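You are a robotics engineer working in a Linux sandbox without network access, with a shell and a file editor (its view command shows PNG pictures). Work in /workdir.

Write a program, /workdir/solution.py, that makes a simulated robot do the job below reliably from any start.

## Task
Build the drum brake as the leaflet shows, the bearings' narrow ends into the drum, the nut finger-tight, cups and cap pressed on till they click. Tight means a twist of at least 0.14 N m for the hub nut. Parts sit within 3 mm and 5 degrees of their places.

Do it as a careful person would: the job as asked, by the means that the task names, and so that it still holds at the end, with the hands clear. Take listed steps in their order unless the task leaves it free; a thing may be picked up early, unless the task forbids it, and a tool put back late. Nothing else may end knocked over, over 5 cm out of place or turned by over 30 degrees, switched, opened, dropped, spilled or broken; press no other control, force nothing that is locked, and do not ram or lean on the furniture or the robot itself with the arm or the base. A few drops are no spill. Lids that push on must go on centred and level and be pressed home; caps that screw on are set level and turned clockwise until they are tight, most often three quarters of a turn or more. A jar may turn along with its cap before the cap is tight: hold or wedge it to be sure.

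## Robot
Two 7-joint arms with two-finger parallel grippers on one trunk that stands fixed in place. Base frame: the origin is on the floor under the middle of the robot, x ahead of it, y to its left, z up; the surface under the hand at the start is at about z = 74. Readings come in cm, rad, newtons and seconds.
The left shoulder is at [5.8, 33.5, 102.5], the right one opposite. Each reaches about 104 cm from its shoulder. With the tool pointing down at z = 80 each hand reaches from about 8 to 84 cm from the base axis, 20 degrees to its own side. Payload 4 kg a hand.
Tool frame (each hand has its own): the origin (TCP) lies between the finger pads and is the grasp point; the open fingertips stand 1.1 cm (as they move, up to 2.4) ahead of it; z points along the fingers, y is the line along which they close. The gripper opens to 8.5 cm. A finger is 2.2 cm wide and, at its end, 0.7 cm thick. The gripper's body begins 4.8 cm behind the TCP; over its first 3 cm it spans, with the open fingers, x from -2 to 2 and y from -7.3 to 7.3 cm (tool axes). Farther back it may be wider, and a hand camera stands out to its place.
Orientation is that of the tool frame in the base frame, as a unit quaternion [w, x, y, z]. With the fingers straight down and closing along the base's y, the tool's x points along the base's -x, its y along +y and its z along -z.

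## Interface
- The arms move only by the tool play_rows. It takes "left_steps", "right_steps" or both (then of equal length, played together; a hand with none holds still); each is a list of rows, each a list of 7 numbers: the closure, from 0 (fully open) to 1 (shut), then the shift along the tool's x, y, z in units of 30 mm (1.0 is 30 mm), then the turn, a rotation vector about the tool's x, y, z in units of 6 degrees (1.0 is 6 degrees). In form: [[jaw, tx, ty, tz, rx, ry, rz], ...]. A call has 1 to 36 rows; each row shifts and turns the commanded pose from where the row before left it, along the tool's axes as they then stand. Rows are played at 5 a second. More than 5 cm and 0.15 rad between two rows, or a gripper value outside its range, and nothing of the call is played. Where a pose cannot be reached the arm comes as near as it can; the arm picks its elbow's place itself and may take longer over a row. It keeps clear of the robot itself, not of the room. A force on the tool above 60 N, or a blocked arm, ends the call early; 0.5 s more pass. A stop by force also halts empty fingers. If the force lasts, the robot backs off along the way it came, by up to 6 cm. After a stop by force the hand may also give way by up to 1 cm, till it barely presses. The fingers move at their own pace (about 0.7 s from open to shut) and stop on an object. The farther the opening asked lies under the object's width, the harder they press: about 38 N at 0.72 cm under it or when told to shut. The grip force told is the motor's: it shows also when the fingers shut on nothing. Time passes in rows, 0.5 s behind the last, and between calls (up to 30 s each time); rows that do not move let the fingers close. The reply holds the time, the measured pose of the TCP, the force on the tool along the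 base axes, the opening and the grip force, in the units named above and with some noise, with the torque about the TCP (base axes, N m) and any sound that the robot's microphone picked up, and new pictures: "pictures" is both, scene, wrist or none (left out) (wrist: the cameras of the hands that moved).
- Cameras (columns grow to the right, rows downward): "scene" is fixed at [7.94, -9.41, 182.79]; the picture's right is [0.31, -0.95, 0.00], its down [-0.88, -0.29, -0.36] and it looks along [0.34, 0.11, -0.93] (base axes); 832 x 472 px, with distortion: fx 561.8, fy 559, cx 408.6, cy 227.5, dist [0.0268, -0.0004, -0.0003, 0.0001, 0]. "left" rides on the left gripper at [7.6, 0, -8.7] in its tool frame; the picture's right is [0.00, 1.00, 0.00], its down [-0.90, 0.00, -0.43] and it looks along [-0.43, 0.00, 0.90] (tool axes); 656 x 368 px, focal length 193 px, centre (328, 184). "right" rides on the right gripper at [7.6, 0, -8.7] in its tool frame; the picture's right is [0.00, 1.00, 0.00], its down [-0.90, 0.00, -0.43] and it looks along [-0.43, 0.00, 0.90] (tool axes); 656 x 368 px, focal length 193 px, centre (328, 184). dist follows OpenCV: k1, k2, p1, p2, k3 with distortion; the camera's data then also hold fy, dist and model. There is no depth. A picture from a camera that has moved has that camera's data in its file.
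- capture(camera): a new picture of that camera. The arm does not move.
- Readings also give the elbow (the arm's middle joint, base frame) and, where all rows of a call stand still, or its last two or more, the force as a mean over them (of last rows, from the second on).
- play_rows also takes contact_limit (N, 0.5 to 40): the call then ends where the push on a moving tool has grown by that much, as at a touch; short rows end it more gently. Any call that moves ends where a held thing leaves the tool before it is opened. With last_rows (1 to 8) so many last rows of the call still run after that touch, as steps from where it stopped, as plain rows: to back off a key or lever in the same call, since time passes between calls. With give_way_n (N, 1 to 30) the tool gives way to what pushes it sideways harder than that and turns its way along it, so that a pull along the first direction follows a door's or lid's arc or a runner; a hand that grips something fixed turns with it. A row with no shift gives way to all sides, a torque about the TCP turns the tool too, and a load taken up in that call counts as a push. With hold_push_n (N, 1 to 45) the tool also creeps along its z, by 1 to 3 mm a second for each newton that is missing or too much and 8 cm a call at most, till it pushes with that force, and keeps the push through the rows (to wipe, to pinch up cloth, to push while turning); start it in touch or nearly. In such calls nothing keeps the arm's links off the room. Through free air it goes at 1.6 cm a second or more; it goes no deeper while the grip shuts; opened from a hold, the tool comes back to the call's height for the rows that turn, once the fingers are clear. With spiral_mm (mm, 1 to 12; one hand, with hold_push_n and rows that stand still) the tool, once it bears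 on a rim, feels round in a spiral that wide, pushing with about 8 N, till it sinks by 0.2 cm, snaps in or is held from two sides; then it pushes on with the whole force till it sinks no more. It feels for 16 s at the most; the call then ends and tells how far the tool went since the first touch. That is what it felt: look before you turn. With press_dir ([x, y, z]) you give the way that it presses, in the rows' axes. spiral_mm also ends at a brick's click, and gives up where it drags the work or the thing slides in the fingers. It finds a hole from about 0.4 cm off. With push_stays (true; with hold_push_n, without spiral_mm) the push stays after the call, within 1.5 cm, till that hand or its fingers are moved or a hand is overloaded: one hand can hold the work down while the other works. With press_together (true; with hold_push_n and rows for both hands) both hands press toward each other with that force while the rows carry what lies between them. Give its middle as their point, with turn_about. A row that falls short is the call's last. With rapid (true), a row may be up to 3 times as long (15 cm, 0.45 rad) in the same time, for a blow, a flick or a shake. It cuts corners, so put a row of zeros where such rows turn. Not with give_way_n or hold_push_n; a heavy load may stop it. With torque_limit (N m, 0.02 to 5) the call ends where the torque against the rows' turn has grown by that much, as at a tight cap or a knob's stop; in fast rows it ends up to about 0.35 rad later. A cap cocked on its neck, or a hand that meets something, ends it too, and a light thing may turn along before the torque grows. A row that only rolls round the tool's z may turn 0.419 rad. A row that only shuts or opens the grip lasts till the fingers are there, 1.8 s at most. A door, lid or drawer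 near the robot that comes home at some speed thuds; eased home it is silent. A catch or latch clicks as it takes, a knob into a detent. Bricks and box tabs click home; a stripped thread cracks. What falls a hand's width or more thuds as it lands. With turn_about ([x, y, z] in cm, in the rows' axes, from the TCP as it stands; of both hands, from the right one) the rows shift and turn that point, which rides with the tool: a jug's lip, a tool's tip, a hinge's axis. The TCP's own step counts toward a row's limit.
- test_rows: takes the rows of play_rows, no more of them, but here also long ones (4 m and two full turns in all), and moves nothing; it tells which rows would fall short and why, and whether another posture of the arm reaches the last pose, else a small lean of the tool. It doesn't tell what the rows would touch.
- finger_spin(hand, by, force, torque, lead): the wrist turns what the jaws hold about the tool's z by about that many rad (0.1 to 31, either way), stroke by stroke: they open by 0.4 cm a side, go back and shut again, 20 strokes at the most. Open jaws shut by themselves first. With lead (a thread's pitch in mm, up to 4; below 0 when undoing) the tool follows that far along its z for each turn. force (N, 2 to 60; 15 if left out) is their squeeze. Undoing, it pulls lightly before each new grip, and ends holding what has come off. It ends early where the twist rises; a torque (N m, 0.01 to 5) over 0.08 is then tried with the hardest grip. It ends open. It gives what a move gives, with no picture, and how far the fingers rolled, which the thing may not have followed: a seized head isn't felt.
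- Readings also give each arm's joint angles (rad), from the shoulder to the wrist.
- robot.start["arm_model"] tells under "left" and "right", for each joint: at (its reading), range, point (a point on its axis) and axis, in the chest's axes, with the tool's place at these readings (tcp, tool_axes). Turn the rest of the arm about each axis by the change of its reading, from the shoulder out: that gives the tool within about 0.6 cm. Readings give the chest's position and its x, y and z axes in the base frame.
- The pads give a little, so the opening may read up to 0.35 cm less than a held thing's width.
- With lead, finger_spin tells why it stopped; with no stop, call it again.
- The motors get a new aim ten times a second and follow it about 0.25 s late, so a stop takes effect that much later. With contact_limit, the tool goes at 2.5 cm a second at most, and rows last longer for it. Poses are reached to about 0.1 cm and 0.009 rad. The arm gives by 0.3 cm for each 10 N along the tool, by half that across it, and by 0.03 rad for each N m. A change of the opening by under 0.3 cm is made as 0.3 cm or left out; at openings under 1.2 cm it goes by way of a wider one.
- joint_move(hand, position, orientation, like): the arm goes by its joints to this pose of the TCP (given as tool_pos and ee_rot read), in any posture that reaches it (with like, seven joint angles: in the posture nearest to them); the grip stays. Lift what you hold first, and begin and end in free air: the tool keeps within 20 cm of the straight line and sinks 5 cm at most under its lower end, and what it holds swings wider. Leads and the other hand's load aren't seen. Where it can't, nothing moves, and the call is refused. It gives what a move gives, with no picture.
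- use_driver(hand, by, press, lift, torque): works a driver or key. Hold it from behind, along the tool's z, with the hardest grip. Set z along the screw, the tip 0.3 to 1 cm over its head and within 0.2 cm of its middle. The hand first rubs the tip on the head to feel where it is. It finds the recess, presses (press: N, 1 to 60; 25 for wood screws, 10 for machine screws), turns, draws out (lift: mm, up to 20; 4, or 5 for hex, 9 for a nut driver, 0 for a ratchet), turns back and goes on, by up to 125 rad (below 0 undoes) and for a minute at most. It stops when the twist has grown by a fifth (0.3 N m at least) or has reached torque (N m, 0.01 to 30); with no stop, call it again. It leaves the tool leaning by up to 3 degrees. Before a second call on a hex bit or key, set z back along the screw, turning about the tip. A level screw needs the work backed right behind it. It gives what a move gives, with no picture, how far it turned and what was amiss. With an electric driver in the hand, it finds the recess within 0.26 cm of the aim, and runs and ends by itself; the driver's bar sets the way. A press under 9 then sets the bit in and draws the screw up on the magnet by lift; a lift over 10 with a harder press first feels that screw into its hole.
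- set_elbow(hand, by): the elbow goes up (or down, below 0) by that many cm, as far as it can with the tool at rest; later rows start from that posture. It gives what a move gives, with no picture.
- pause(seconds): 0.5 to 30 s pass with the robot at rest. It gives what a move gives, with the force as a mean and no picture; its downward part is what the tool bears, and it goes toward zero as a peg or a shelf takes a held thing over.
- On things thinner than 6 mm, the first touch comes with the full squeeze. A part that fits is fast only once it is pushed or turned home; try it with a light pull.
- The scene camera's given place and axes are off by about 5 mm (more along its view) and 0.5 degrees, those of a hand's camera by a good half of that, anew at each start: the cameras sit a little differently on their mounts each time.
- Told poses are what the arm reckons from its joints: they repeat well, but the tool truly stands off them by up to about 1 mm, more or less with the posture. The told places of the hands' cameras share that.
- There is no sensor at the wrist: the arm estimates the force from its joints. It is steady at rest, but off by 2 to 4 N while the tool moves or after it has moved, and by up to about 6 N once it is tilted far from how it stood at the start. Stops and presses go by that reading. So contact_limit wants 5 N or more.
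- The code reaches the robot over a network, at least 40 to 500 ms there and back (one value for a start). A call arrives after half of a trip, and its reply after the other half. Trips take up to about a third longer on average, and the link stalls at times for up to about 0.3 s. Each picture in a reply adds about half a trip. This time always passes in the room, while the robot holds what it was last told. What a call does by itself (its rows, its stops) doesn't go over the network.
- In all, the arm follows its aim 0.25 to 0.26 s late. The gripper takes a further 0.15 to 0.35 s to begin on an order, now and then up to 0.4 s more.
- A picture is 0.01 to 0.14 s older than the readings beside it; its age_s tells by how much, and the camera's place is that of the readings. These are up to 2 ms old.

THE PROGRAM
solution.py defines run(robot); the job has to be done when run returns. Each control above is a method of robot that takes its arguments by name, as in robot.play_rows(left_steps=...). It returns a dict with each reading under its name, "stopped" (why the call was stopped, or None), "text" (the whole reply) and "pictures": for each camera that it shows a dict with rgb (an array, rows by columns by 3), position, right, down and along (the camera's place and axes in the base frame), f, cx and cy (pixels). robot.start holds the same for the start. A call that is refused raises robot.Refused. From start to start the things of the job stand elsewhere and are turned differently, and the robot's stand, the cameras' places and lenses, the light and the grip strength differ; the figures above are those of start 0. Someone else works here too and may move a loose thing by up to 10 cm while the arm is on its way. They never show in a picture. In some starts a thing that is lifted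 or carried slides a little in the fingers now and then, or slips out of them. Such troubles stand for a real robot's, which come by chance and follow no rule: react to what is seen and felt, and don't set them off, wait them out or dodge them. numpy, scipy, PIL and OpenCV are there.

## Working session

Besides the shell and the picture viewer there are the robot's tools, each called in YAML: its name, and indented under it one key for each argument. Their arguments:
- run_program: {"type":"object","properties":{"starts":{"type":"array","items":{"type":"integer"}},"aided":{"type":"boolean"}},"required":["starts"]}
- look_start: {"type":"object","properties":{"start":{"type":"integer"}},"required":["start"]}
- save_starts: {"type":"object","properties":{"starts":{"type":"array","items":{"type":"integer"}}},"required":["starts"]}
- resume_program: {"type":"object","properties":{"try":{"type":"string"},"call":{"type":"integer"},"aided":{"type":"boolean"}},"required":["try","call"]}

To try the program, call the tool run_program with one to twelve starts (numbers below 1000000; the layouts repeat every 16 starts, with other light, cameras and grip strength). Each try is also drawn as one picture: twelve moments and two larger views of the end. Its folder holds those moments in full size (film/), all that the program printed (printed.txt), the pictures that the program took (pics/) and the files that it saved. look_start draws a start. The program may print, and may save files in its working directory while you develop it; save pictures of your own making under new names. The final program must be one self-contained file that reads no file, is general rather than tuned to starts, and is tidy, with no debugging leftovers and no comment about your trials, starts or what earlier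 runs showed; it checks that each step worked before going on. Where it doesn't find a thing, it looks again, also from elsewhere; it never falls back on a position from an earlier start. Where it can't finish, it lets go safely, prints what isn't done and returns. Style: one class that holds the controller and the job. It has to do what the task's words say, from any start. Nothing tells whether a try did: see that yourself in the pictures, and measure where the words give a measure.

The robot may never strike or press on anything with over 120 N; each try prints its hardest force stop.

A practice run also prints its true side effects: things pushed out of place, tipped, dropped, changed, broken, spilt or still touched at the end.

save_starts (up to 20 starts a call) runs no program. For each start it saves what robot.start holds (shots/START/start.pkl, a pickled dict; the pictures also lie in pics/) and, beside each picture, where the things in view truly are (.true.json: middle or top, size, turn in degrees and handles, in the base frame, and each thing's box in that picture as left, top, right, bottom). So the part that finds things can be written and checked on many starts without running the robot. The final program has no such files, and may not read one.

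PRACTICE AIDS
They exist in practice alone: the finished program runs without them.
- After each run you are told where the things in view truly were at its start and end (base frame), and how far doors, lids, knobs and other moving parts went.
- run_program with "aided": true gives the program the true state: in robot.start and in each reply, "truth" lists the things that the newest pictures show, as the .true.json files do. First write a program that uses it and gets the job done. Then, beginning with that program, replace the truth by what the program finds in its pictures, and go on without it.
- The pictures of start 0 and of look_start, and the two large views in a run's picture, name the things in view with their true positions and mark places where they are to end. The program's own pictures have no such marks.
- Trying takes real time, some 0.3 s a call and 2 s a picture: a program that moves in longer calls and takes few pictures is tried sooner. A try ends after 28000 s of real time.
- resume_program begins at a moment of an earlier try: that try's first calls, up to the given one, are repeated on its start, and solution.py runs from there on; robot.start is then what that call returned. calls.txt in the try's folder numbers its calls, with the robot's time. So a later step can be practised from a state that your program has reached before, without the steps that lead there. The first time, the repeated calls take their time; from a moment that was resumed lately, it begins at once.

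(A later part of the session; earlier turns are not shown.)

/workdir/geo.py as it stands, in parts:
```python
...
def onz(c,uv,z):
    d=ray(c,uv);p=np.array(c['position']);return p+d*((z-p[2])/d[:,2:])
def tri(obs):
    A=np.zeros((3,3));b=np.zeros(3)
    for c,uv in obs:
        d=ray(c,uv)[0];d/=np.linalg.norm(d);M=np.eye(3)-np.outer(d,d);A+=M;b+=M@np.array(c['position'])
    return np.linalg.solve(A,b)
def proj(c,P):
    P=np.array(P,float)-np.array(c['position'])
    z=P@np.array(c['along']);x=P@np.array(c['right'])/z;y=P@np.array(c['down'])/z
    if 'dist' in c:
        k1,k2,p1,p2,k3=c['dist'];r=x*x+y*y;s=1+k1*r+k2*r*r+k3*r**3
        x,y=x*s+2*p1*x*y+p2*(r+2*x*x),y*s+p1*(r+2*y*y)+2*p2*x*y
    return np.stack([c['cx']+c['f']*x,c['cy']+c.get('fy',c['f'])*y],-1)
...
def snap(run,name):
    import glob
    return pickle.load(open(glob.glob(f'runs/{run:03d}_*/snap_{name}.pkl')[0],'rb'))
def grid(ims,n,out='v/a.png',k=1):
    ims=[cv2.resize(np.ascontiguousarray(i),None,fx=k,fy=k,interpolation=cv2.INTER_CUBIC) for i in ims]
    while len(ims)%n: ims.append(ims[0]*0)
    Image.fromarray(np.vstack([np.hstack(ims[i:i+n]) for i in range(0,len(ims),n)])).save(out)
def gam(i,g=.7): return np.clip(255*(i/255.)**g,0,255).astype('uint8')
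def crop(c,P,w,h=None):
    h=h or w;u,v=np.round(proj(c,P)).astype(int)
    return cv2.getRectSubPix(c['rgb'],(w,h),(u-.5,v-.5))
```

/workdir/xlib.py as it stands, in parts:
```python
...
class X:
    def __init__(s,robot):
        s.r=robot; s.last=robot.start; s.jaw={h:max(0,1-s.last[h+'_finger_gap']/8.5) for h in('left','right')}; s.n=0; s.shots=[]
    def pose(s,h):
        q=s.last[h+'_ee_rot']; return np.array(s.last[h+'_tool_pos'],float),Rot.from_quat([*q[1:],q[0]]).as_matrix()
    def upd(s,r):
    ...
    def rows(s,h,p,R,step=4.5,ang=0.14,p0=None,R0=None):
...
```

View /workdir/v/a.png

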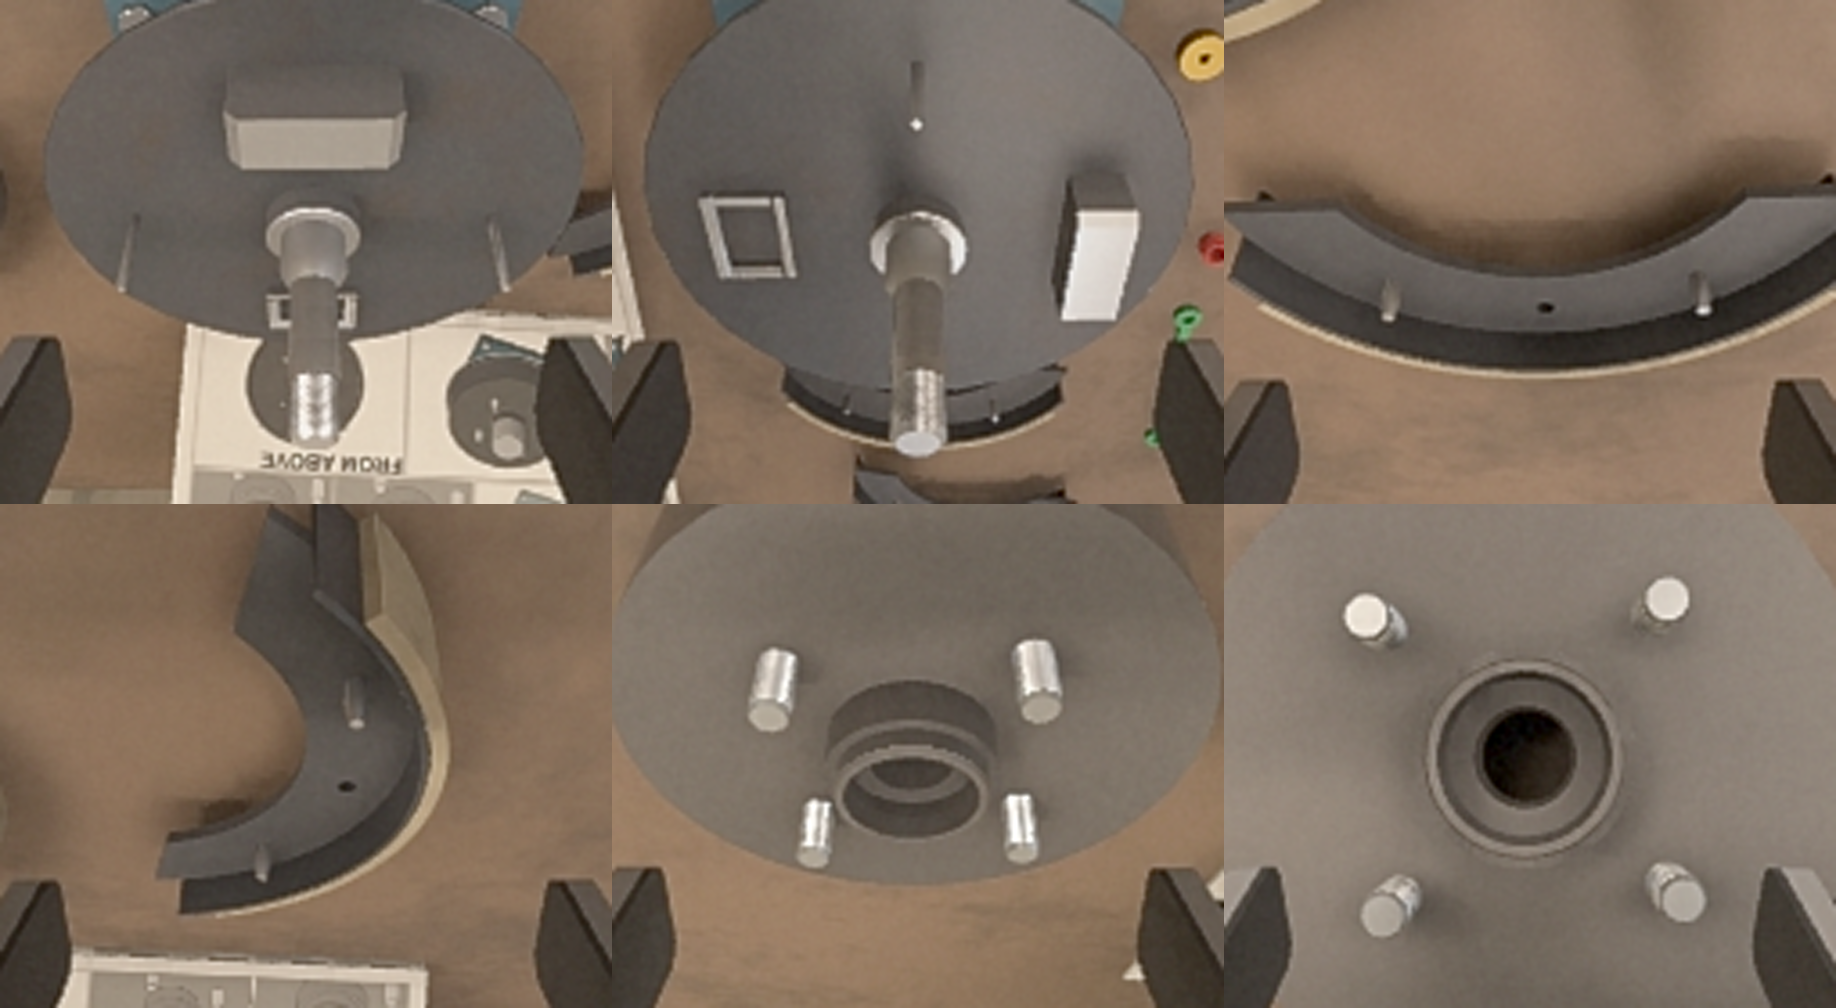

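View /workdir/v/b.png

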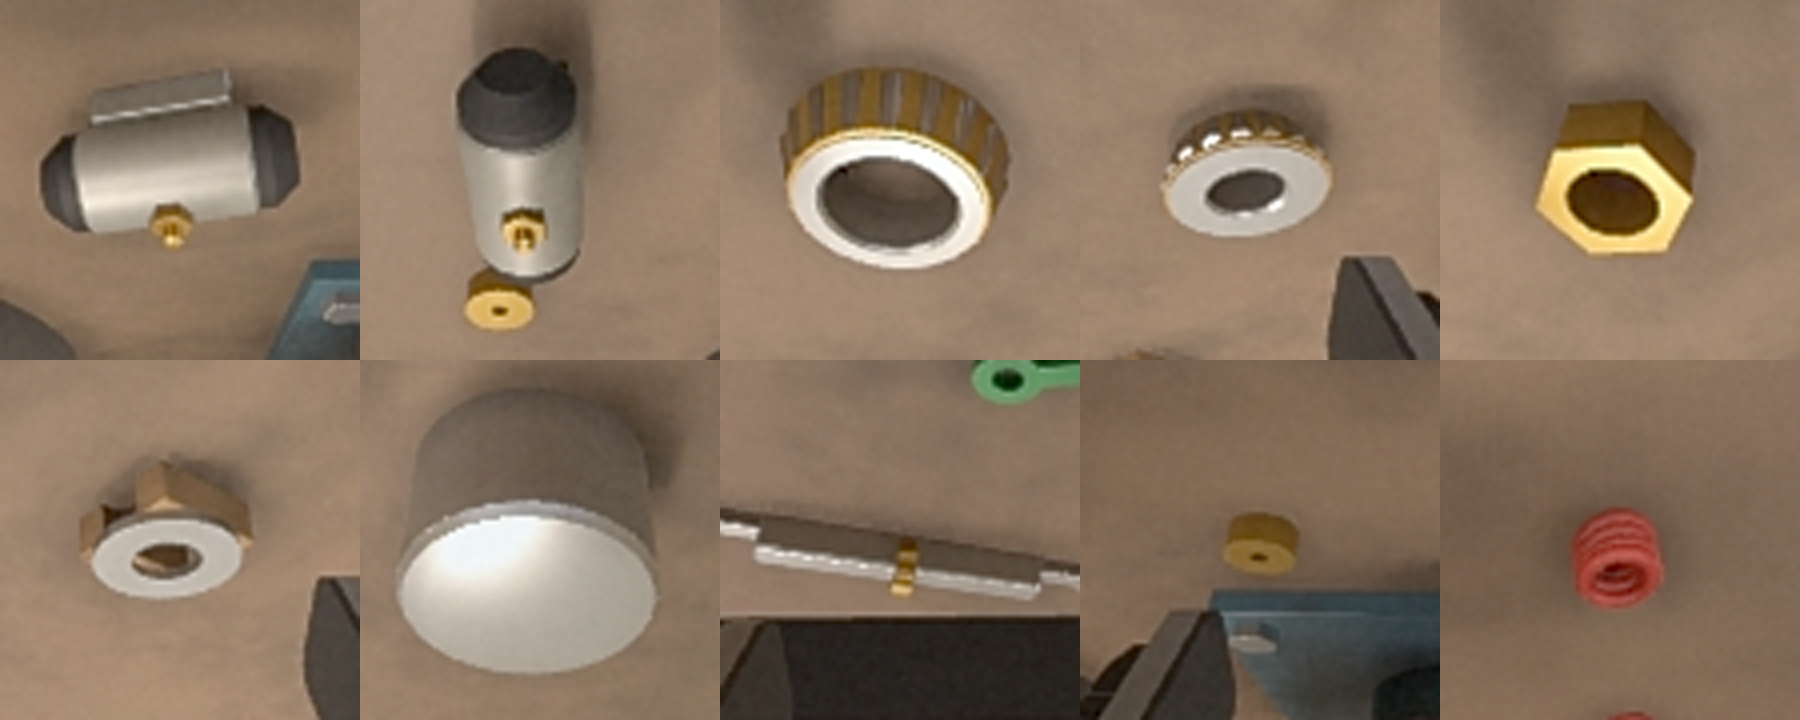

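```bash
cd /workdir; cat > t1.py <<'E'
from geo import *
a=snap(2,'plate_0')['cam'];b=snap(2,'plate_-90')['cam']
f=lambda p:(178+p[0]/2,60+p[1]/2)
for n,p,q in [('pin+',(444,239),(295,81)),('pin-',(163,237),(296,347)),('sp',(304,303),(294,297)),('an',(252,75),(160,266)),('an',(357,75),(147,183)),('an',(355,123),(187,183)),('an',(253,123),(198,265)),
 ('so',(270,294),(380,246)),('so',(335,294),(386,181)),('so',(333,330),(441,181)),('so',(272,330),(431,246)),('collar',(303,219),(296,215))]:
    print(n,tri([(a,f(p)),(b,f(q))]))
print(onz(a,[f((123,175)),f((484,180)),f((304,7)),f((304,349))],77.6))
a=snap(2,'shoe_0')['cam'];b=snap(2,'shoe_90')['cam']
for n,p,q in [('hole',(333,238),(321,283)),('peg',(339,138),(236,245)),('peg',(277,322),(424,295)),('web in',(266,85),(237,159)),('web in',(215,301),(464,227)),('web tip',(203,351),(523,247)),('rim',(217,370),(522,277)),('lin',(243,373),(502,302))]:
    print(n,tri([(a,f(p)),(b,f(q))]))
# heights on the spindle axis
c=snap(3,'plate_l8')['cam'];u,v=np.round(proj(c,[54,2.7,81]))
for z in np.arange(77.5,87.1,.5): print(z,(proj(c,[54.05,2.75,z])-[u-85,v-70])*3.6+[612,0])
c=snap(3,'drum_r1')['cam'];u,v=np.round(proj(c,[55.9,-21.2,79]));d=snap(3,'drum_r0')['cam'];u2,v2=np.round(proj(d,[55.9,-21.2,79]))
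for p,q in [((769,715),(1365,615)),((1040,709),(1667,598)),((813,855),(1381,915)),((1022,850),(1686,901))]:
    print(tri([(c,((p[0]-612)/3.6+u-85,(p[1]-504)/3.6+v-70)),(d,((q[0]-1224)/3.6+u2-85,(q[1]-504)/3.6+v2-70))]))
grid([gam(crop(snap(3,n)['cam'],[54,2.7,82.5],50,90),.8) for n in ('plate_l2','plate_l8','plate_l5','plate_r2','plate_r8')],5,k=7)
E
python3 t1.py
```

```text
pin+ [53.833  9.598 82.764]
pin- [53.749 -3.802 82.869]
sp [53.824  2.865 88.27 ]
an [46.724  0.724 81.981]
an [46.731  5.118 81.791]
an [48.659  5.14  81.871]
an [48.656  0.655 81.768]
so [58.524  0.973 80.119]
so [58.451  4.776 80.272]
so [61.35   4.741 79.947]
so [61.42   0.924 79.848]
collar [53.799  2.884 80.199]
[[52.163 -7.604 77.6  ]
 [52.441 13.348 77.6  ]
 [43.852  2.836 77.6  ]
 [64.849  2.94  77.6  ]]
hole [51.991 32.417 76.213]
peg [52.662 32.846 71.26 ]
peg [50.421 29.788 82.883]
web in [50.574 28.385 77.806]
web in [49.934 28.175 82.814]
web tip [49.739 28.076 84.623]
rim [49.769 28.468 84.995]
lin [49.848 29.003 84.918]
77.5 [915.224 192.88 ]
78.0 [915.195 200.84 ]
78.5 [915.165 209.03 ]
79.0 [915.135 217.46 ]
79.5 [915.104 226.14 ]
80.0 [915.071 235.081]
80.5 [915.038 244.297]
81.0 [915.003 253.798]
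81.5 [914.968 263.6  ]
82.0 [914.931 273.717]
82.5 [914.894 284.163]
83.0 [914.854 294.956]
83.5 [914.814 306.112]
84.0 [914.772 317.651]
84.5 [914.729 329.592]
85.0 [914.684 341.958]
85.5 [914.638 354.77 ]
86.0 [914.59  368.054]
86.5 [914.54  381.836]
87.0 [914.488 396.145]
[ 52.51  -25.191  80.412]
[ 52.121 -18.021  80.508]
[ 59.689 -24.802  80.374]
[ 59.324 -17.551  80.364]
```

View /workdir/v/a.png

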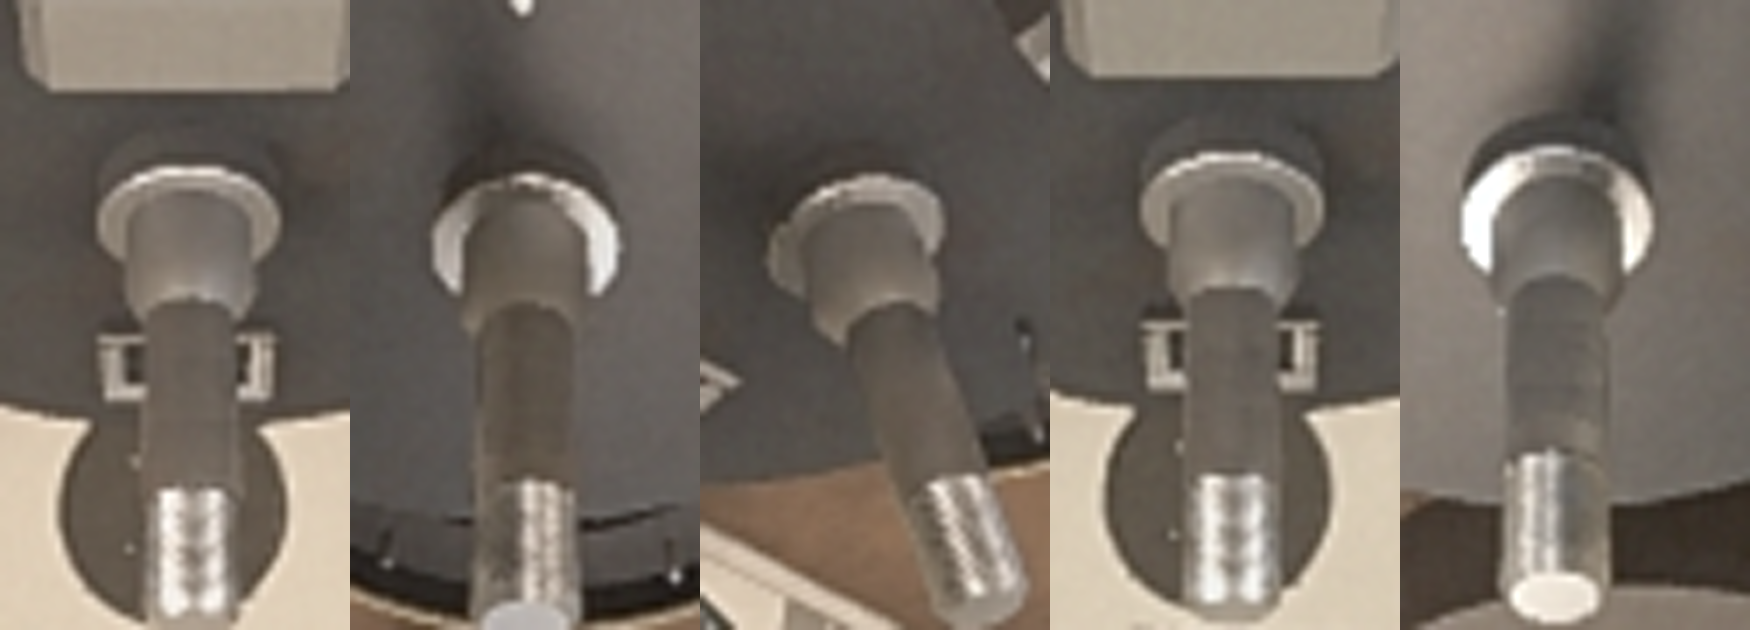

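```bash
cd /workdir; mkdir -p src; cat > src/a_core.py <<'E'
"""Builds the drum brake of the leaflet with two arms.

Lengths are in cm, forces in N and angles in degrees. A pose is a 4 x 4 matrix.
Parts are found by fitting the edges of simple solid models to the hand cameras' pictures.
"""
from collections import namedtuple

import cv2
import numpy as np
from scipy import ndimage
from scipy.spatial import cKDTree
from scipy.spatial.transform import Rotation


# ---------------------------------------------------------------- poses

def shift(x=0.0, y=0.0, z=0.0):
    pose = np.eye(4)
    pose[:3, 3] = x, y, z
    return pose


def turn(axis, degrees):
    pose = np.eye(4)
    pose[:3, :3] = Rotation.from_euler(axis, degrees, degrees=True).as_matrix()
    return pose


def nudge(vector):
    """The pose that shifts by vector[:3] and turns by the rotation vector vector[3:] (rad)."""
    pose = shift(*vector[:3])
    pose[:3, :3] = cv2.Rodrigues(np.array(vector[3:], float))[0]
    return pose


def inverse(pose):
    result = np.eye(4)
    result[:3, :3] = pose[:3, :3].T
    result[:3, 3] = -pose[:3, 3] @ pose[:3, :3]
    return result


def apply(pose, points):
    return np.asarray(points, float) @ pose[:3, :3].T + pose[:3, 3]


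def rotvec(pose):
    return Rotation.from_matrix(pose[:3, :3]).as_rotvec()


def yaw_of(pose):
    """The turn about the vertical, read from the y axis, so that it serves for tools and parts alike."""
    return np.degrees(np.arctan2(-pose[0, 1], pose[1, 1]))


def tilt_of(pose):
    return np.degrees(np.arccos(np.clip(pose[2, 2], -1, 1)))


def wrap(angle, period=360.0):
    return (angle + period / 2) % period - period / 2


# ---------------------------------------------------------------- solid models

# An outline that is turned about z by +-span degrees (round) or drawn along z over span (not round).
Solid = namedtuple("Solid", "round outline span pose")
View = namedtuple("View", "image camera focal centre screens")


def lathe(outline, pose=np.eye(4), arc=180.0):
    return Solid(True, np.array(outline, float), arc, pose)


def tube(radius, low, high, bore=0.0, pose=np.eye(4), arc=180.0):
    return lathe([(bore, low), (radius, low), (radius, high), (bore, high)], pose, arc)


def prism(outline, low, high, pose=np.eye(4)):
    return Solid(False, np.array(outline, float), (low, high), pose)


def block(half_x, half_y, low, high, pose=np.eye(4)):
    return prism([(-half_x, -half_y), (half_x, -half_y), (half_x, half_y), (-half_x, half_y)], low, high, pose)


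def arc_points(radius, first, last, count):
    angles = np.radians(np.linspace(first, last, count))
    return radius * np.column_stack([np.cos(angles), np.sin(angles)])


def placed(pose, solids):
    return [solid._replace(pose=pose @ solid.pose) for solid in solids]


def bounds(solid):
    low, high = solid.outline.min(0), solid.outline.max(0)
    if not solid.round:
        return np.array([*low, solid.span[0]]), np.array([*high, solid.span[1]])
    back = min(low[0] * np.cos(np.radians(solid.span)), high[0] * np.cos(np.radians(solid.span)))
    return np.array([back, -high[0], low[1]]), np.array([high[0], high[0], high[1]])


def inside(solid, points):
    """Which of the points, given in the solid's own frame, lie in it."""
    x, y, z = np.moveaxis(points, -1, 0)
    if solid.round:
        a, b = np.hypot(x, y), z
        within = x >= a * np.cos(np.radians(solid.span)) - 1e-9
    else:
        a, b = x, y
        within = (z > solid.span[0]) & (z < solid.span[1])
    odd = np.zeros(a.shape, bool)
    for (a0, b0), (a1, b1) in zip(solid.outline, np.roll(solid.outline, 1, 0)):
        if b0 != b1:
            odd ^= ((b0 > b) != (b1 > b)) & (a < a0 + (b - b0) * (a1 - a0) / (b1 - b0))
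    return odd & within


def hidden(points, eye, solids):
    """Which of the points have one of the solids between them and the eye."""
    result = np.zeros(len(points), bool)
    for solid in solids:
        back = inverse(solid.pose)
        start = apply(back, points)
        way = apply(back, eye) - start
        length = np.linalg.norm(way, axis=1)
        way = way / length[:, None] + 1e-12
        ends = (np.array(bounds(solid))[:, None] - start) / way
        near, far = np.maximum(ends.min(0).max(1), 0.03), np.minimum(ends.max(0).min(1), length)
        rays = np.flatnonzero((far > near) & ~result)
        if len(rays):
            steps = int(np.clip((far - near)[rays].max() / 0.15, 6, 40))
            depth = near[rays, None] + (far - near)[rays, None] * np.linspace(0.002, 0.998, steps)
            result[rays] = inside(solid, start[rays, None] + depth[..., None] * way[rays, None]).any(1)
    return result


def solid_edges(solid, eye, spacing):
    """Points and tangents along a solid's sharp edges and along its outline as seen from the eye."""
    pieces = []

    def line(start, end):
        start, end = np.array(start), np.array(end)
        length = np.linalg.norm(end - start)
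        count = max(1, int(length / spacing + 0.37))
        share = (np.arange(count)[:, None] + 0.5) / count
        pieces.append(np.hstack([start + share * (end - start), np.tile((end - start) / length, (count, 1))]))

    corners, following = solid.outline, np.roll(solid.outline, -1, 0)
    heading = np.degrees(np.arctan2(*(following - corners).T))
    sharp = np.abs(wrap(heading - np.roll(heading, 1))) > 20
    if solid.round:
        eye = apply(inverse(solid.pose), eye)
        arc = np.radians(solid.span)
        for (r, z), (r1, z1), is_sharp in zip(corners, following, sharp):
            if r > 0 and is_sharp:
                count = max(12, int(2 * arc * r / spacing))
                angles = arc * (2 * (np.arange(count) + 0.5) / count - 1)
                c, s = np.cos(angles), np.sin(angles)
                pieces.append(np.column_stack([r * c, r * s, z + 0 * c, -s, c, 0 * c]))
            sides = [-arc, arc] if solid.span < 180 else []
            if z1 > z and r + r1 > 0:
                graze = (r + (r1 - r) * (eye[2] - z) / (z1 - z)) / (np.hypot(eye[0], eye[1]) + 1e-9)
                if abs(graze) < 1:
                    sides += [wrap(np.arctan2(eye[1], eye[0]) + k * np.arccos(graze), 2 * np.pi) for k in (-1, 1)]
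            for angle in sides:
                if abs(angle) <= arc:
                    c, s = 1.001 * np.cos(angle), 1.001 * np.sin(angle)
                    line((r * c, r * s, z), (r1 * c, r1 * s, z1))
    else:
        for corner, after, is_sharp in zip(corners, following, sharp):
            for z in solid.span:
                line((*corner, z), (*after, z))
            if is_sharp:
                line((*corner, solid.span[0]), (*corner, solid.span[1]))
    both = np.vstack(pieces)
    return np.hstack([apply(solid.pose, both[:, :3]), both[:, 3:] @ solid.pose[:3, :3].T])


def model_edges(solids, eye, spacing):
    return np.vstack([solid_edges(solid, eye, spacing) for solid in solids])


def tip_reach(gap):
    """How far the fingertips stand ahead of the TCP at this opening."""
    return np.sqrt(5.75 ** 2 - (gap / 2 - 0.57) ** 2) - 3.3


def gripper_solids(gap, margin):
    """The fingers, their links and the palm in the tool's frame, grown by the margin."""
    y, z, m = gap / 2, tip_reach(gap), margin
    side_on = np.array([[0, 0, 1, 0], [1, 0, 0, 0], [0, 1, 0, 0], [0, 0, 0, 1.0]])
    shapes = [
        (1.1, [(y - m, z + m), (y + 0.75 + m, z + m), (y + 1.3 + m, z - 3.8), (y - m, z - 3.8)]),
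        (1.4, [(y - m, z - 3.4 + m), (y + 2.0 + m, z - 3.4 + m), (y + 3.2 + m, z - 4.8),
               (y + 3.2 + m, z - 5.7), (y - m, z - 5.7)]),
        (1.95, [(y + 0.1 - m, z - 3.8 + m), (y + 1.4 + m, z - 3.8 + m), (y + 3.2 + m, z - 4.8),
                (6.8 + m, -7.3), (6.8, -9.0), (0.7 - m, -9.0), (0.7 - m, -7.4)])]
    solids = [prism(outline, -half - m, half + m, turn("z", angle) @ side_on)
              for half, outline in shapes for angle in (0, 180)]
    return solids + [block(3.0, 3.0, -9.0, -6.4 + m)]


# ---------------------------------------------------------------- fitting models to pictures

def project(view, points):
    """The pixels of points that are given in the camera's frame."""
    return view.centre + view.focal * points[..., :2] / np.maximum(points[..., 2:], 0.5)


def sample(image, pixels):
    """The image's values at an array (rows, columns, 2) of pixel places."""
    return cv2.remap(image, pixels.astype(np.float32), None, cv2.INTER_CUBIC, borderMode=cv2.BORDER_REPLICATE)


def edge_pixels(view, pose, edges):
    """Where the edge points lie in the picture, and their unit normals there."""
    seen = inverse(view.camera) @ pose
    pixels = project(view, apply(seen, edges[:, :3]))
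    along = project(view, apply(seen, edges[:, :3] + 0.01 * edges[:, 3:])) - pixels
    return pixels, along[:, ::-1] * (1, -1) / (np.linalg.norm(along, axis=1, keepdims=True) + 1e-9)


def in_sight(view, solids, pose, points):
    seen = apply(inverse(view.camera) @ pose, points)
    pixels = project(view, seen)
    ok = (seen[:, 2] > 2) & np.all((pixels > 4) & (pixels < np.array(view.image.shape[1::-1]) - 5), 1)
    ok[ok] = ~hidden(apply(pose, points[ok]), view.camera[:3, 3], placed(pose, solids) + view.screens)
    return ok


def find_edges(view, pixels, normals, reach):
    """The offset along each normal of the nearest clear edge within reach, and that edge's strength."""
    offsets = np.arange(-reach - 1.0, reach + 1.01, 0.5)
    places = pixels[:, None] + offsets[None, :, None] * normals[:, None]
    along = (normals[:, ::-1] * (1, -1))[:, None]
    profile = sum(sample(view.image, places + k * along) for k in (-0.8, 0, 0.8)) / 3
    slope = np.linalg.norm(profile[:, 2:] - profile[:, :-2], axis=2)
    before, here, after = slope[:, :-2], slope[:, 1:-1], slope[:, 2:]
    offsets = offsets[2:-2]
    merit = ((here >= before) & (here > after)) * here / (here + 20) * np.exp(-0.7 * (offsets / reach) ** 2)
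    pick = np.arange(len(pixels)), merit.argmax(1)
    bend = np.minimum(before[pick] - 2 * here[pick] + after[pick], -1e-6)
    fine = np.clip(0.25 * (before[pick] - after[pick]) / bend, -0.25, 0.25)
    return offsets[pick[1]] + fine, here[pick] * (merit[pick] > 0)


def crowded(pixels, normals):
    """Which edge points have another edge running so close beside them that the two blur into one."""
    first, second = cKDTree(pixels).query_pairs(2.2, output_type="ndarray").T
    apart = pixels[second] - pixels[first]
    beside = np.minimum(*(np.abs((apart * normals[k]).sum(1)) for k in (first, second))) > 0.45
    beside &= np.abs((normals[first] * normals[second]).sum(1)) > 0.93
    result = np.zeros(len(pixels), bool)
    result[first[beside]] = result[second[beside]] = True
    return result
E
cat > dims.py <<'E'
from geo import snap,grid,gam
import glob,pickle,sys,json
exec(open('src/a_core.py').read())
np.set_printoptions(precision=3,suppress=True,linewidth=170)
EYE=np.eye(4);EYE[:3,:3]=np.array([[0,1,0],[-.904,0,-.4275],[-.4275,0,.904]]).T;EYE[:3,3]=7.65,0,-8.7
def toolpose(d,h):
    q=d[h+'_ee_rot'];T=shift(*d[h+'_tool_pos']);T[:3,:3]=Rotation.from_quat([*q[1:],q[0]]).as_matrix();return T
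def toldcam(c):
    T=shift(*c['position']);T[:3,:3]=Rotation.from_matrix(np.array([c['right'],c['down'],c['along']]).T).as_matrix();return T
def mkview(s,m=.35):
    c=s['cam'];h=s['hand']
    return View(cv2.GaussianBlur(c['rgb'].astype(np.float32),(0,0),.5),toldcam(c),c['f'],np.array([c['cx']-.5,c['cy']-.5]),placed(toolpose(s['state'],h),gripper_solids(s['state'][h+'_finger_gap'],m)))
def ringpts(r,n,a0=0): return arc_points(r,a0,a0+360,n+1)[:-1]
def plate(d):
    S=[tube(d['R'],-d['t'],0),lathe([(0,0),(d['rc'],0),(d['rc'],d['zc']),(d['r1'],d['zc']),(d['r1'],d['z1']),(d['r2'],d['z2']),(d['r2'],d['z3']),(d['r3'],d['z3']+.01),(d['r3'],d['z4']-d['ch']),(d['r4'],d['z4']),(0,d['z4'])])]
    S+=[tube(d['pr'],0,d['pz'],pose=shift(d['px'],k*d['py'])) for k in(-1,1)]
    so=np.array([[0,0,1,0],[1,0,0,0],[0,1,0,0],[0,0,0,1.]])
    a,b,z,z0=d['ay'],d['ay2'],d['az'],d['az0']
    S+=[prism([(-a,0),(a,0),(a,z0),(b,z),(-b,z),(-a,z0)],d['ax0'],d['ax1'],so)]
    w=d['sw']/2
    S+=[block(w,d['sy']+2*w,0,d['sz'],shift(d['sx']+k*(d['sh']+w))) for k in(-1,1)]+[block(d['sh'],w,0,d['sz'],shift(d['sx'],k*(d['sy']+w))) for k in(-1,1)]
    return S
def shoe(d):
    a=np.degrees(np.arccos(d['cut']/d['ri']));b=np.degrees(np.arccos(d['cut']/d['r0']))
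    return [tube(d['r1'],0,d['h'],d['r0'],arc=d['a1']*10),tube(d['r2'],d['h']-d['hl'],d['hl'],d['r1'],arc=d['a2']*10),
      prism(np.vstack([arc_points(d['r0'],-b,b,25),arc_points(d['ri'],a,-a,19)]),d['w0'],d['w1']),tube(d['hr'],d['w1']-.02,d['w1'],pose=shift(d['hx']))]+[tube(d['pr'],d['w1'],d['pz'],pose=shift(d['px'],k*d['py'])) for k in(-1,1)]
def eyes(d): return [tube(d['er'],d['e0'],d['e1'],d['eb'],shift(0,k*d['ey'])) for k in(-1,1)]+[block(d['nw'],(d['ey']-d['er']-d['bl'])/2+.03,d['e0'],d['e1'],shift(0,k*(d['ey']-d['er']+d['bl'])/2)) for k in(-1,1)]
def strut(d): return eyes(d)+[block(d['bw'],d['bl'],d['b0'],d['b1']),tube(d['wr'],-d['wt'],d['wt'],pose=shift(0,0,d['wz'])@turn('x',90))]
def ret(d): return eyes(d)+[tube(d['wr'],-d['bl'],d['bl'],pose=shift(0,0,d['wz'])@turn('x',90))]
def ring(d): return [lathe([(d['b'],0),(d['r0'],0),(d['r1'],d['h']),(d['b'],d['h'])])]
def washer(d): return [tube(d['r'],d['h']-.3,d['h'],d['b'])]
def nut(d): return [prism(ringpts(d['r'],6),0,d['h']),tube(d['b'],d['h']-.02,d['h'])]
def cap(d): return [lathe([(0,0),(d['r0'],0),(d['r0'],d['z0']),(d['r1'],d['z1']),(0,3.8)])]
def cyl(d):
    return [block(d['fx'],d['fy'],0,d['fz']),lathe([(0,-d['l2']),(d['r2'],-d['l2']),(d['r1'],-d['l1']),(d['r1'],-d['l0']),(d['r0'],-d['l0']),(d['r0'],d['l0']),(d['r1'],d['l0']),(d['r1'],d['l1']),(d['r2'],d['l2']),(0,d['l2'])],shift(0,0,d['z'])@turn('x',90)),tube(d['nr'],2.6,d['nz']),tube(.17,d['nz'],3.6)]
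def drum(d):
    return [lathe([(9.1,0),(d['R'],0),(d['R'],d['h']),(d['r0'],d['h']),(d['r0'],d['z0']),(d['r1'],d['z0']),(d['r1'],d['z1']),(d['r2'],d['z1']),(d['r3'],d['z3']),(d['r4'],d['z4']),(d['r5'],d['z4']),(d['r5'],2)])]+[lathe([(0,d['h']),(d['sr'],d['h']),(d['sr'],d['sz']-.15),(d['sr2'],d['sz']),(0,d['sz'])],turn('z',45+90*k)@shift(d['sx'])) for k in range(4)]
M={'plate':(plate,dict(R=10,t=.3,rc=1.7,zc=1.,r1=1.2,z1=2.7,r2=.85,z2=3.6,z3=6.9,r3=.8,z4=8.95,ch=.15,r4=.68,pr=.15,pz=3.45,px=0,py=6.75,ay=2.55,ay2=2.22,az=2.45,az0=2.,ax0=-7.1,ax1=-5.15,sw=.3,sy=1.62,sx=6.15,sh=1.15,sz=.6)),
'shoe':(shoe,dict(cut=2.75,ri=5.4,r0=8.2,r1=8.45,r2=8.85,h=3,hl=2.9,a1=6.7,a2=6.0,w0=1.35,w1=1.65,hr=.27,hx=6.75,pr=.2,pz=2.8,px=5.7,py=3.7)),
'strut':(strut,dict(er=.7,e0=.65,e1=.95,eb=.32,ey=5.7,nw=.25,bl=3.8,bw=.4,b0=.3,b1=1.3,wr=.8,wt=.25,wz=.8)),
'ret':(ret,dict(er=.7,e0=.45,e1=.75,eb=.32,ey=5.7,nw=.25,bl=3.9,wr=.6,wz=.6)),
'hd':(ring,dict(b=.38,r0=.66,r1=.66,h=1.05)),'cup':(ring,dict(b=.22,r0=.9,r1=.9,h=.8)),'lb':(ring,dict(b=1.3,r0=2.3,r1=1.95,h=1.5)),'sb':(ring,dict(b=.9,r0=1.6,r1=1.95,h=1.3)),
'washer':(washer,dict(r=1.8,b=.85,h=1.5)),'nut':(nut,dict(r=1.39,h=1.3,b=.82)),'cap':(cap,dict(r0=2.75,z0=3.3,r1=2.55,z1=3.55)),
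'cyl':(cyl,dict(fx=1.,fy=1.5,fz=.6,l2=2.65,r2=.65,r1=1.08,l1=2.15,l0=1.8,r0=1.15,z=1.55,nr=.42,nz=3.05)),
'drum':(drum,dict(R=9.65,h=4.4,r0=2.7,z0=5.8,r1=2.45,z1=6.7,r2=2.15,r3=2.1,z3=5.8,r4=1.5,z4=4.8,r5=1.35,sr=.6,sr2=.5,sz=6.4,sx=5.1))}
O=[('plate',53.9,2.85,79.4,0,'plate'),('shoe',51.7,31.3,74,73,'shoe'),('shoe',54,18.6,74,86,'NONE'),('strut',32,27.8,74,-19,'strut'),('ret',39.4,19,74,4,'ret strut'),('hd',39.8,8.1,74,0,'hd'),('hd',34.3,6.8,74,0,'hd'),('cup',43,-2,74,0,'hd cyl'),('cup',39.9,-15.6,74,0,'cyl lb'),
('lb',33.4,-22,74,0,'lb sb'),('sb',40.6,-24.5,74,0,'lb sb'),('washer',41.4,-38,74,0,'nut wash'),('nut',34.8,-32,74,15,'nut wash'),('cap',52.3,-41.2,74,0,'cap'),('cyl',39.5,-9.4,74,14,'cyl'),('drum',55.9,-21.2,74,3,'drum')]
O=[o for o in O if o[5]!='NONE']
SN=[pickle.load(open(f,'rb')) for f in sorted(glob.glob('runs/00[23]_*/snap_*'))]
SN=[s for s in SN if s['name'].split('_')[0] not in('leaf','jaw') and s['name']!='hd_l4']
V=[mkview(s) for s in SN]
def init():
    X={}
    for k,(f,d) in M.items():
        for n,v in d.items(): X['d',k,n]=v
    for i in range(len(O)):
        for j in range(6): X['o',i,j]=0.
    for i in range(len(V)):
        for j in range(6): X['v',i,j]=0.
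    for h in('left','right'):
        for j in range(6): X['h',h,j]=0.
    X['f',0,0]=0.
    return X
X0=init()
def sigma(k):
    if k[0]=='d': return .25
    if k[0]=='f': return .01
    if k[0]=='o': return [.3,.3,.5 if O[k[1]][0]=='plate' else .002,1e-4,1e-4,.03][k[2]]
    if k[0]=='v': return .04 if k[2]<3 else .001
    return .3 if k[2]<3 else .01
vec=lambda X,a,b:np.array([X[a,b,j] for j in range(6)])
def opose(X,i):
    k,x,y,z,yaw,_=O[i];return shift(x,y,z)@turn('z',yaw)@nudge(vec(X,'o',i))@shift(-5.8 if k=='shoe' else 0)
def view(X,i): return V[i]._replace(camera=V[i].camera@nudge(vec(X,'v',i))@nudge(vec(X,'h',SN[i]['hand'])),focal=V[i].focal*(1+X['f',0,0]))
def solids(X,k): return M[k][0]({n:X['d',k,n] for n in M[k][1]})
def pairs(kinds):
    P=[]
    for i,o in enumerate(O):
        if o[0] in kinds:
            for j,s in enumerate(SN):
                if s['name'].split('_')[0] in o[5].split():
                    if o[0]=='ret' and not any(t['name']=='return spring' and abs(t['centre'][1]-19)<.5 for t in s['truth']): continue
                    P.append((i,j))
    return P
def step(X,kinds,reach):
    keys=list(X);ix={k:i for i,k in enumerate(keys)};n=len(keys)
    sg=np.array([sigma(k) for k in keys]);rows=[]
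    for i,j in pairs(kinds):
        k=O[i][0];v=view(X,j);T=opose(X,i);S=solids(X,k);eye=apply(inverse(T),v.camera[:3,3]);sp=.17
        E=model_edges(S,eye,sp);ok=in_sight(v,S,T,E[:,:3])
        if ok.sum()<5: continue
        px,nr=edge_pixels(v,T,E[ok]);off,st=find_edges(v,px,nr,reach);w=st**2/(st**2+8**2)*np.where(crowded(px,nr),.1,1)
        ks=[('o',i,a) for a in range(6)]+[('v',j,a) for a in range(6)]+[('h',SN[j]['hand'],a) for a in range(6)]+[('d',k,a) for a in M[k][1]]+[('f',0,0)]
        J=[]
        for q in ks:
            X[q]+=1e-6
            E2=model_edges(solids(X,k),eye,sp) if q[0]=='d' else E
            if len(E2)!=len(E): E2=E
            J.append(((edge_pixels(view(X,j),opose(X,i),E2[ok])[0]-px)*nr).sum(1)/1e-6);X[q]-=1e-6
        rows.append(([ix[q] for q in ks],np.array(J).T,off,w,k))
    x=np.array([X[k]-X0[k] for k in keys]);dx=np.zeros(n)
    for it in range(8):
        A=np.diag(1/sg**2);b=-x/sg**2;c=max(.35,reach*.7**it);res={}
        for I,J,off,w,k in rows:
            r=off-J@dx[I];ww=w/(1+(r/c)**2)**2/.6**2
            A[np.ix_(I,I)]+=J.T@(J*ww[:,None]);b[I]+=J.T@(ww*off);res.setdefault(k,[]).append(np.abs(r[w>.6]))
        dx=np.linalg.solve(A,b)
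    for k in keys: X[k]+=dx[ix[k]]
    return {k:round(float(np.median(np.concatenate(r))),2) for k,r in res.items()}
def overlay(v,S,T,size=450,rgb=None):
    E=model_edges(S,apply(inverse(T),v.camera[:3,3]),.15);E=E[in_sight(v,S,T,E[:,:3])];px,nr=edge_pixels(v,T,E)
    if not len(px): return np.zeros((size,size,3),'uint8')
    c=(px.min(0)+px.max(0))/2;k=size/((px.max(0)-px.min(0)).max()+14)
    im=gam(cv2.warpAffine(np.clip(v.image,0,255).astype('uint8'),np.array([[k,0,size/2-k*c[0]],[0,k,size/2-k*c[1]]]),(size,size),flags=cv2.INTER_CUBIC))
    for p in (px-c)*k+size/2: cv2.circle(im,tuple(np.round(p*16).astype(int)),10,(0,255,255),-1,cv2.LINE_AA,4)
    return im
def report(X,kinds):
    for h in('left','right'): print(h,vec(X,'h',h)[:3],np.degrees(vec(X,'h',h)[3:]))
    print('f',X['f',0,0])
    for k in kinds: print(k,{n:round(float(X['d',k,n]),3) for n in M[k][1]})
    for i,o in enumerate(O):
        if o[0] in kinds: print(o[0],vec(X,'o',i)[[0,1,2,5]],end='; ')
if __name__=='__main__':
    X=dict(X0)
    for r in (6,5,3,3,2,2,1.5,1.5): print(step(X,['plate'],r))
    report(X,['plate']);pickle.dump(X,open('dimsX.pkl','wb'))
    grid([overlay(view(X,j),solids(X,'plate'),opose(X,0),900) for j,s in enumerate(SN) if s['name'] in('plate_l8','plate_r4')],2)
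E
time python3 dims.py
```

```text
{'plate': 0.29}
{'plate': 0.24}
{'plate': 0.21}
{'plate': 0.21}
{'plate': 0.19}
{'plate': 0.19}
{'plate': 0.18}
{'plate': 0.18}
left [ 0.098 -0.354 -0.31 ] [-0.141 -0.254  0.07 ]
right [ 0.154 -0.129 -0.42 ] [0.093 0.024 0.014]
f -0.006410456787889101
plate {'R': 10.269, 't': 0.005, 'rc': 1.794, 'zc': 1.165, 'r1': 1.24, 'z1': 2.716, 'r2': 0.845, 'z2': 3.48, 'z3': 7.229, 'r3': 0.795, 'z4': 9.199, 'ch': 0.231, 'r4': 0.622, 'pr': 0.161, 'pz': 3.445, 'px': 0.041, 'py': 7.057, 'ay': 2.682, 'ay2': 2.286, 'az': 2.559, 'az0': 2.101, 'ax0': -7.41, 'ax1': -5.372, 'sw': 0.315, 'sy': 1.714, 'sx': 6.473, 'sh': 1.208, 'sz': 0.478}
plate [-0.028  0.134 -0.401 -0.003]; 
real	0m23.123s
user	0m24.425s
sys	0m0.678s
```

View /workdir/v/a.png

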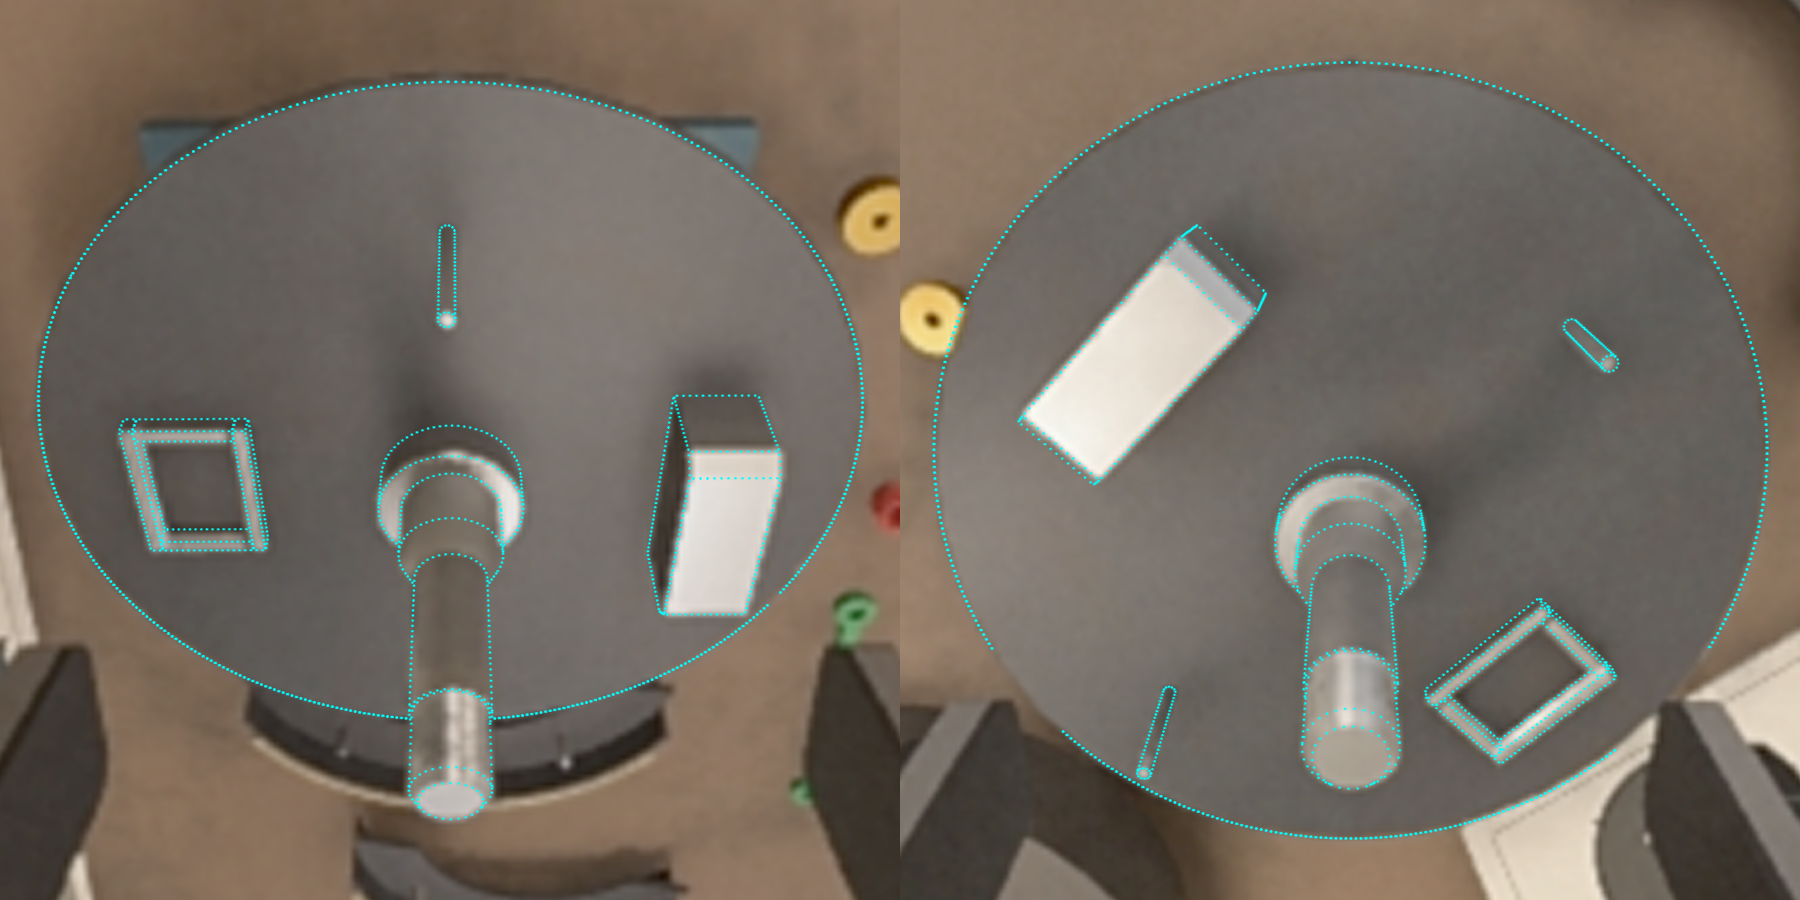

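```bash
cd /workdir; cat > t1.py <<'E'
from dims import *
X=pickle.load(open('dimsX.pkl','rb'))
for r in (5,4,3,3,2,2,2,1.5,1.5): q=step(X,list(M),r)
print(q)
report(X,list(M));pickle.dump(X,open('dimsX2.pkl','wb'))
W={1:'shoe_l3',3:'strut_l0',4:'ret_0',5:'hd_l2',7:'hd_l1',9:'lb_r3',10:'lb_r3',11:'wash_0',12:'nut_r3',13:'cap_r3',14:'cyl_r1',15:'drum_r2'}
nm=[s['name'] for s in SN]
grid([overlay(view(X,nm.index(n)),solids(X,O[i][0]),opose(X,i),440) for i,n in W.items()],4)
E
time python3 t1.py
```

```text
{'plate': 0.18, 'shoe': 0.1, 'strut': 0.16, 'ret': 0.13, 'hd': 0.24, 'cup': 0.1, 'lb': 0.2, 'sb': 0.17, 'washer': 0.09, 'nut': 0.08, 'cap': 0.08, 'cyl': 0.22, 'drum': 0.12}
left [ 0.042 -0.33  -0.283] [-0.076 -0.179 -0.03 ]
right [ 0.143 -0.092 -0.386] [ 0.195  0.051 -0.104]
f -0.0030394474717910505
plate {'R': 10.227, 't': 0.006, 'rc': 1.785, 'zc': 1.183, 'r1': 1.234, 'z1': 2.697, 'r2': 0.841, 'z2': 3.491, 'z3': 7.223, 'r3': 0.791, 'z4': 9.195, 'ch': 0.223, 'r4': 0.619, 'pr': 0.158, 'pz': 3.452, 'px': 0.039, 'py': 7.024, 'ay': 2.669, 'ay2': 2.275, 'az': 2.568, 'az0': 2.119, 'ax0': -7.376, 'ax1': -5.346, 'sw': 0.312, 'sy': 1.709, 'sx': 6.444, 'sh': 1.204, 'sz': 0.492}
shoe {'cut': 2.744, 'ri': 5.594, 'r0': 8.46, 'r1': 8.461, 'r2': 8.851, 'h': 2.918, 'hl': 2.91, 'a1': 6.387, 'a2': 5.584, 'w0': 1.669, 'w1': 1.67, 'hr': 0.24, 'hx': 7.0, 'pr': 0.0, 'pz': 2.804, 'px': 5.679, 'py': 3.924}
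strut {'er': 0.69, 'e0': 0.541, 'e1': 0.541, 'eb': 0.301, 'ey': 5.682, 'nw': 0.289, 'bl': 3.731, 'bw': 0.388, 'b0': 0.084, 'b1': 1.067, 'wr': 0.718, 'wt': 0.24, 'wz': 0.81}
ret {'er': 0.683, 'e0': 0.519, 'e1': 0.519, 'eb': 0.315, 'ey': 5.683, 'nw': 0.281, 'bl': 3.756, 'wr': 0.558, 'wz': 0.613}
hd {'b': 0.434, 'r0': 0.628, 'r1': 0.631, 'h': 1.016}
cup {'b': 0.214, 'r0': 0.903, 'r1': 0.906, 'h': 0.757}
lb {'b': 1.284, 'r0': 2.202, 'r1': 1.888, 'h': 1.335}
sb {'b': 0.876, 'r0': 1.522, 'r1': 1.889, 'h': 1.129}
washer {'r': 1.809, 'b': 0.856, 'h': 1.473}
nut {'r': 1.396, 'h': 1.291, 'b': 0.81}
cap {'r0': 2.752, 'z0': 3.388, 'r1': 2.598, 'z1': 3.646}
cyl {'fx': 0.685, 'fy': 1.513, 'fz': 0.465, 'l2': 2.662, 'r2': 0.636, 'r1': 1.061, 'l1': 2.159, 'l0': 1.773, 'r0': 1.132, 'z': 1.705, 'nr': 0.373, 'nz': 3.108}
drum {'R': 9.63, 'h': 4.294, 'r0': 2.795, 'z0': 5.845, 'r1': 2.343, 'z1': 6.667, 'r2': 2.115, 'r3': 2.051, 'z3': 5.285, 'r4': 1.5, 'z4': 5.281, 'r5': 1.323, 'sr': 0.573, 'sr2': 0.511, 'sz': 6.46, 'sx': 5.206}
plate [-0.024  0.132 -0.422 -0.001]; shoe [-0.012  0.136  0.    -0.001]; strut [-0.08  -0.056 -0.    -0.003]; ret [-0.131 -0.033 -0.    -0.003]; hd [-0.067 -0.002  0.     0.   ]; hd [-0.127 -0.036  0.     0.   ]; cup [-0.101 -0.054 -0.    -0.   ]; cup [-0.093  0.027 -0.    -0.   ]; lb [-0.066  0.005  0.     0.   ]; sb [-0.094 -0.034  0.     0.   ]; washer [-0.107  0.014 -0.     0.   ]; nut [-0.032 -0.016  0.    -0.002]; cap [-0.093  0.04  -0.     0.   ]; cyl [-0.117  0.013  0.    -0.   ]; drum [-0.091 -0.017 -0.     0.007]; Traceback (most recent call last):
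  File "/workdir/t1.py", line 8, in <module>
    grid([overlay(view(X,nm.index(n)),solids(X,O[i][0]),opose(X,i),440) for i,n in W.items()],4)
                                               ~^^^
IndexError: list index out of range

real	0m41.132s
user	0m43.529s
sys	0m0.428s
```

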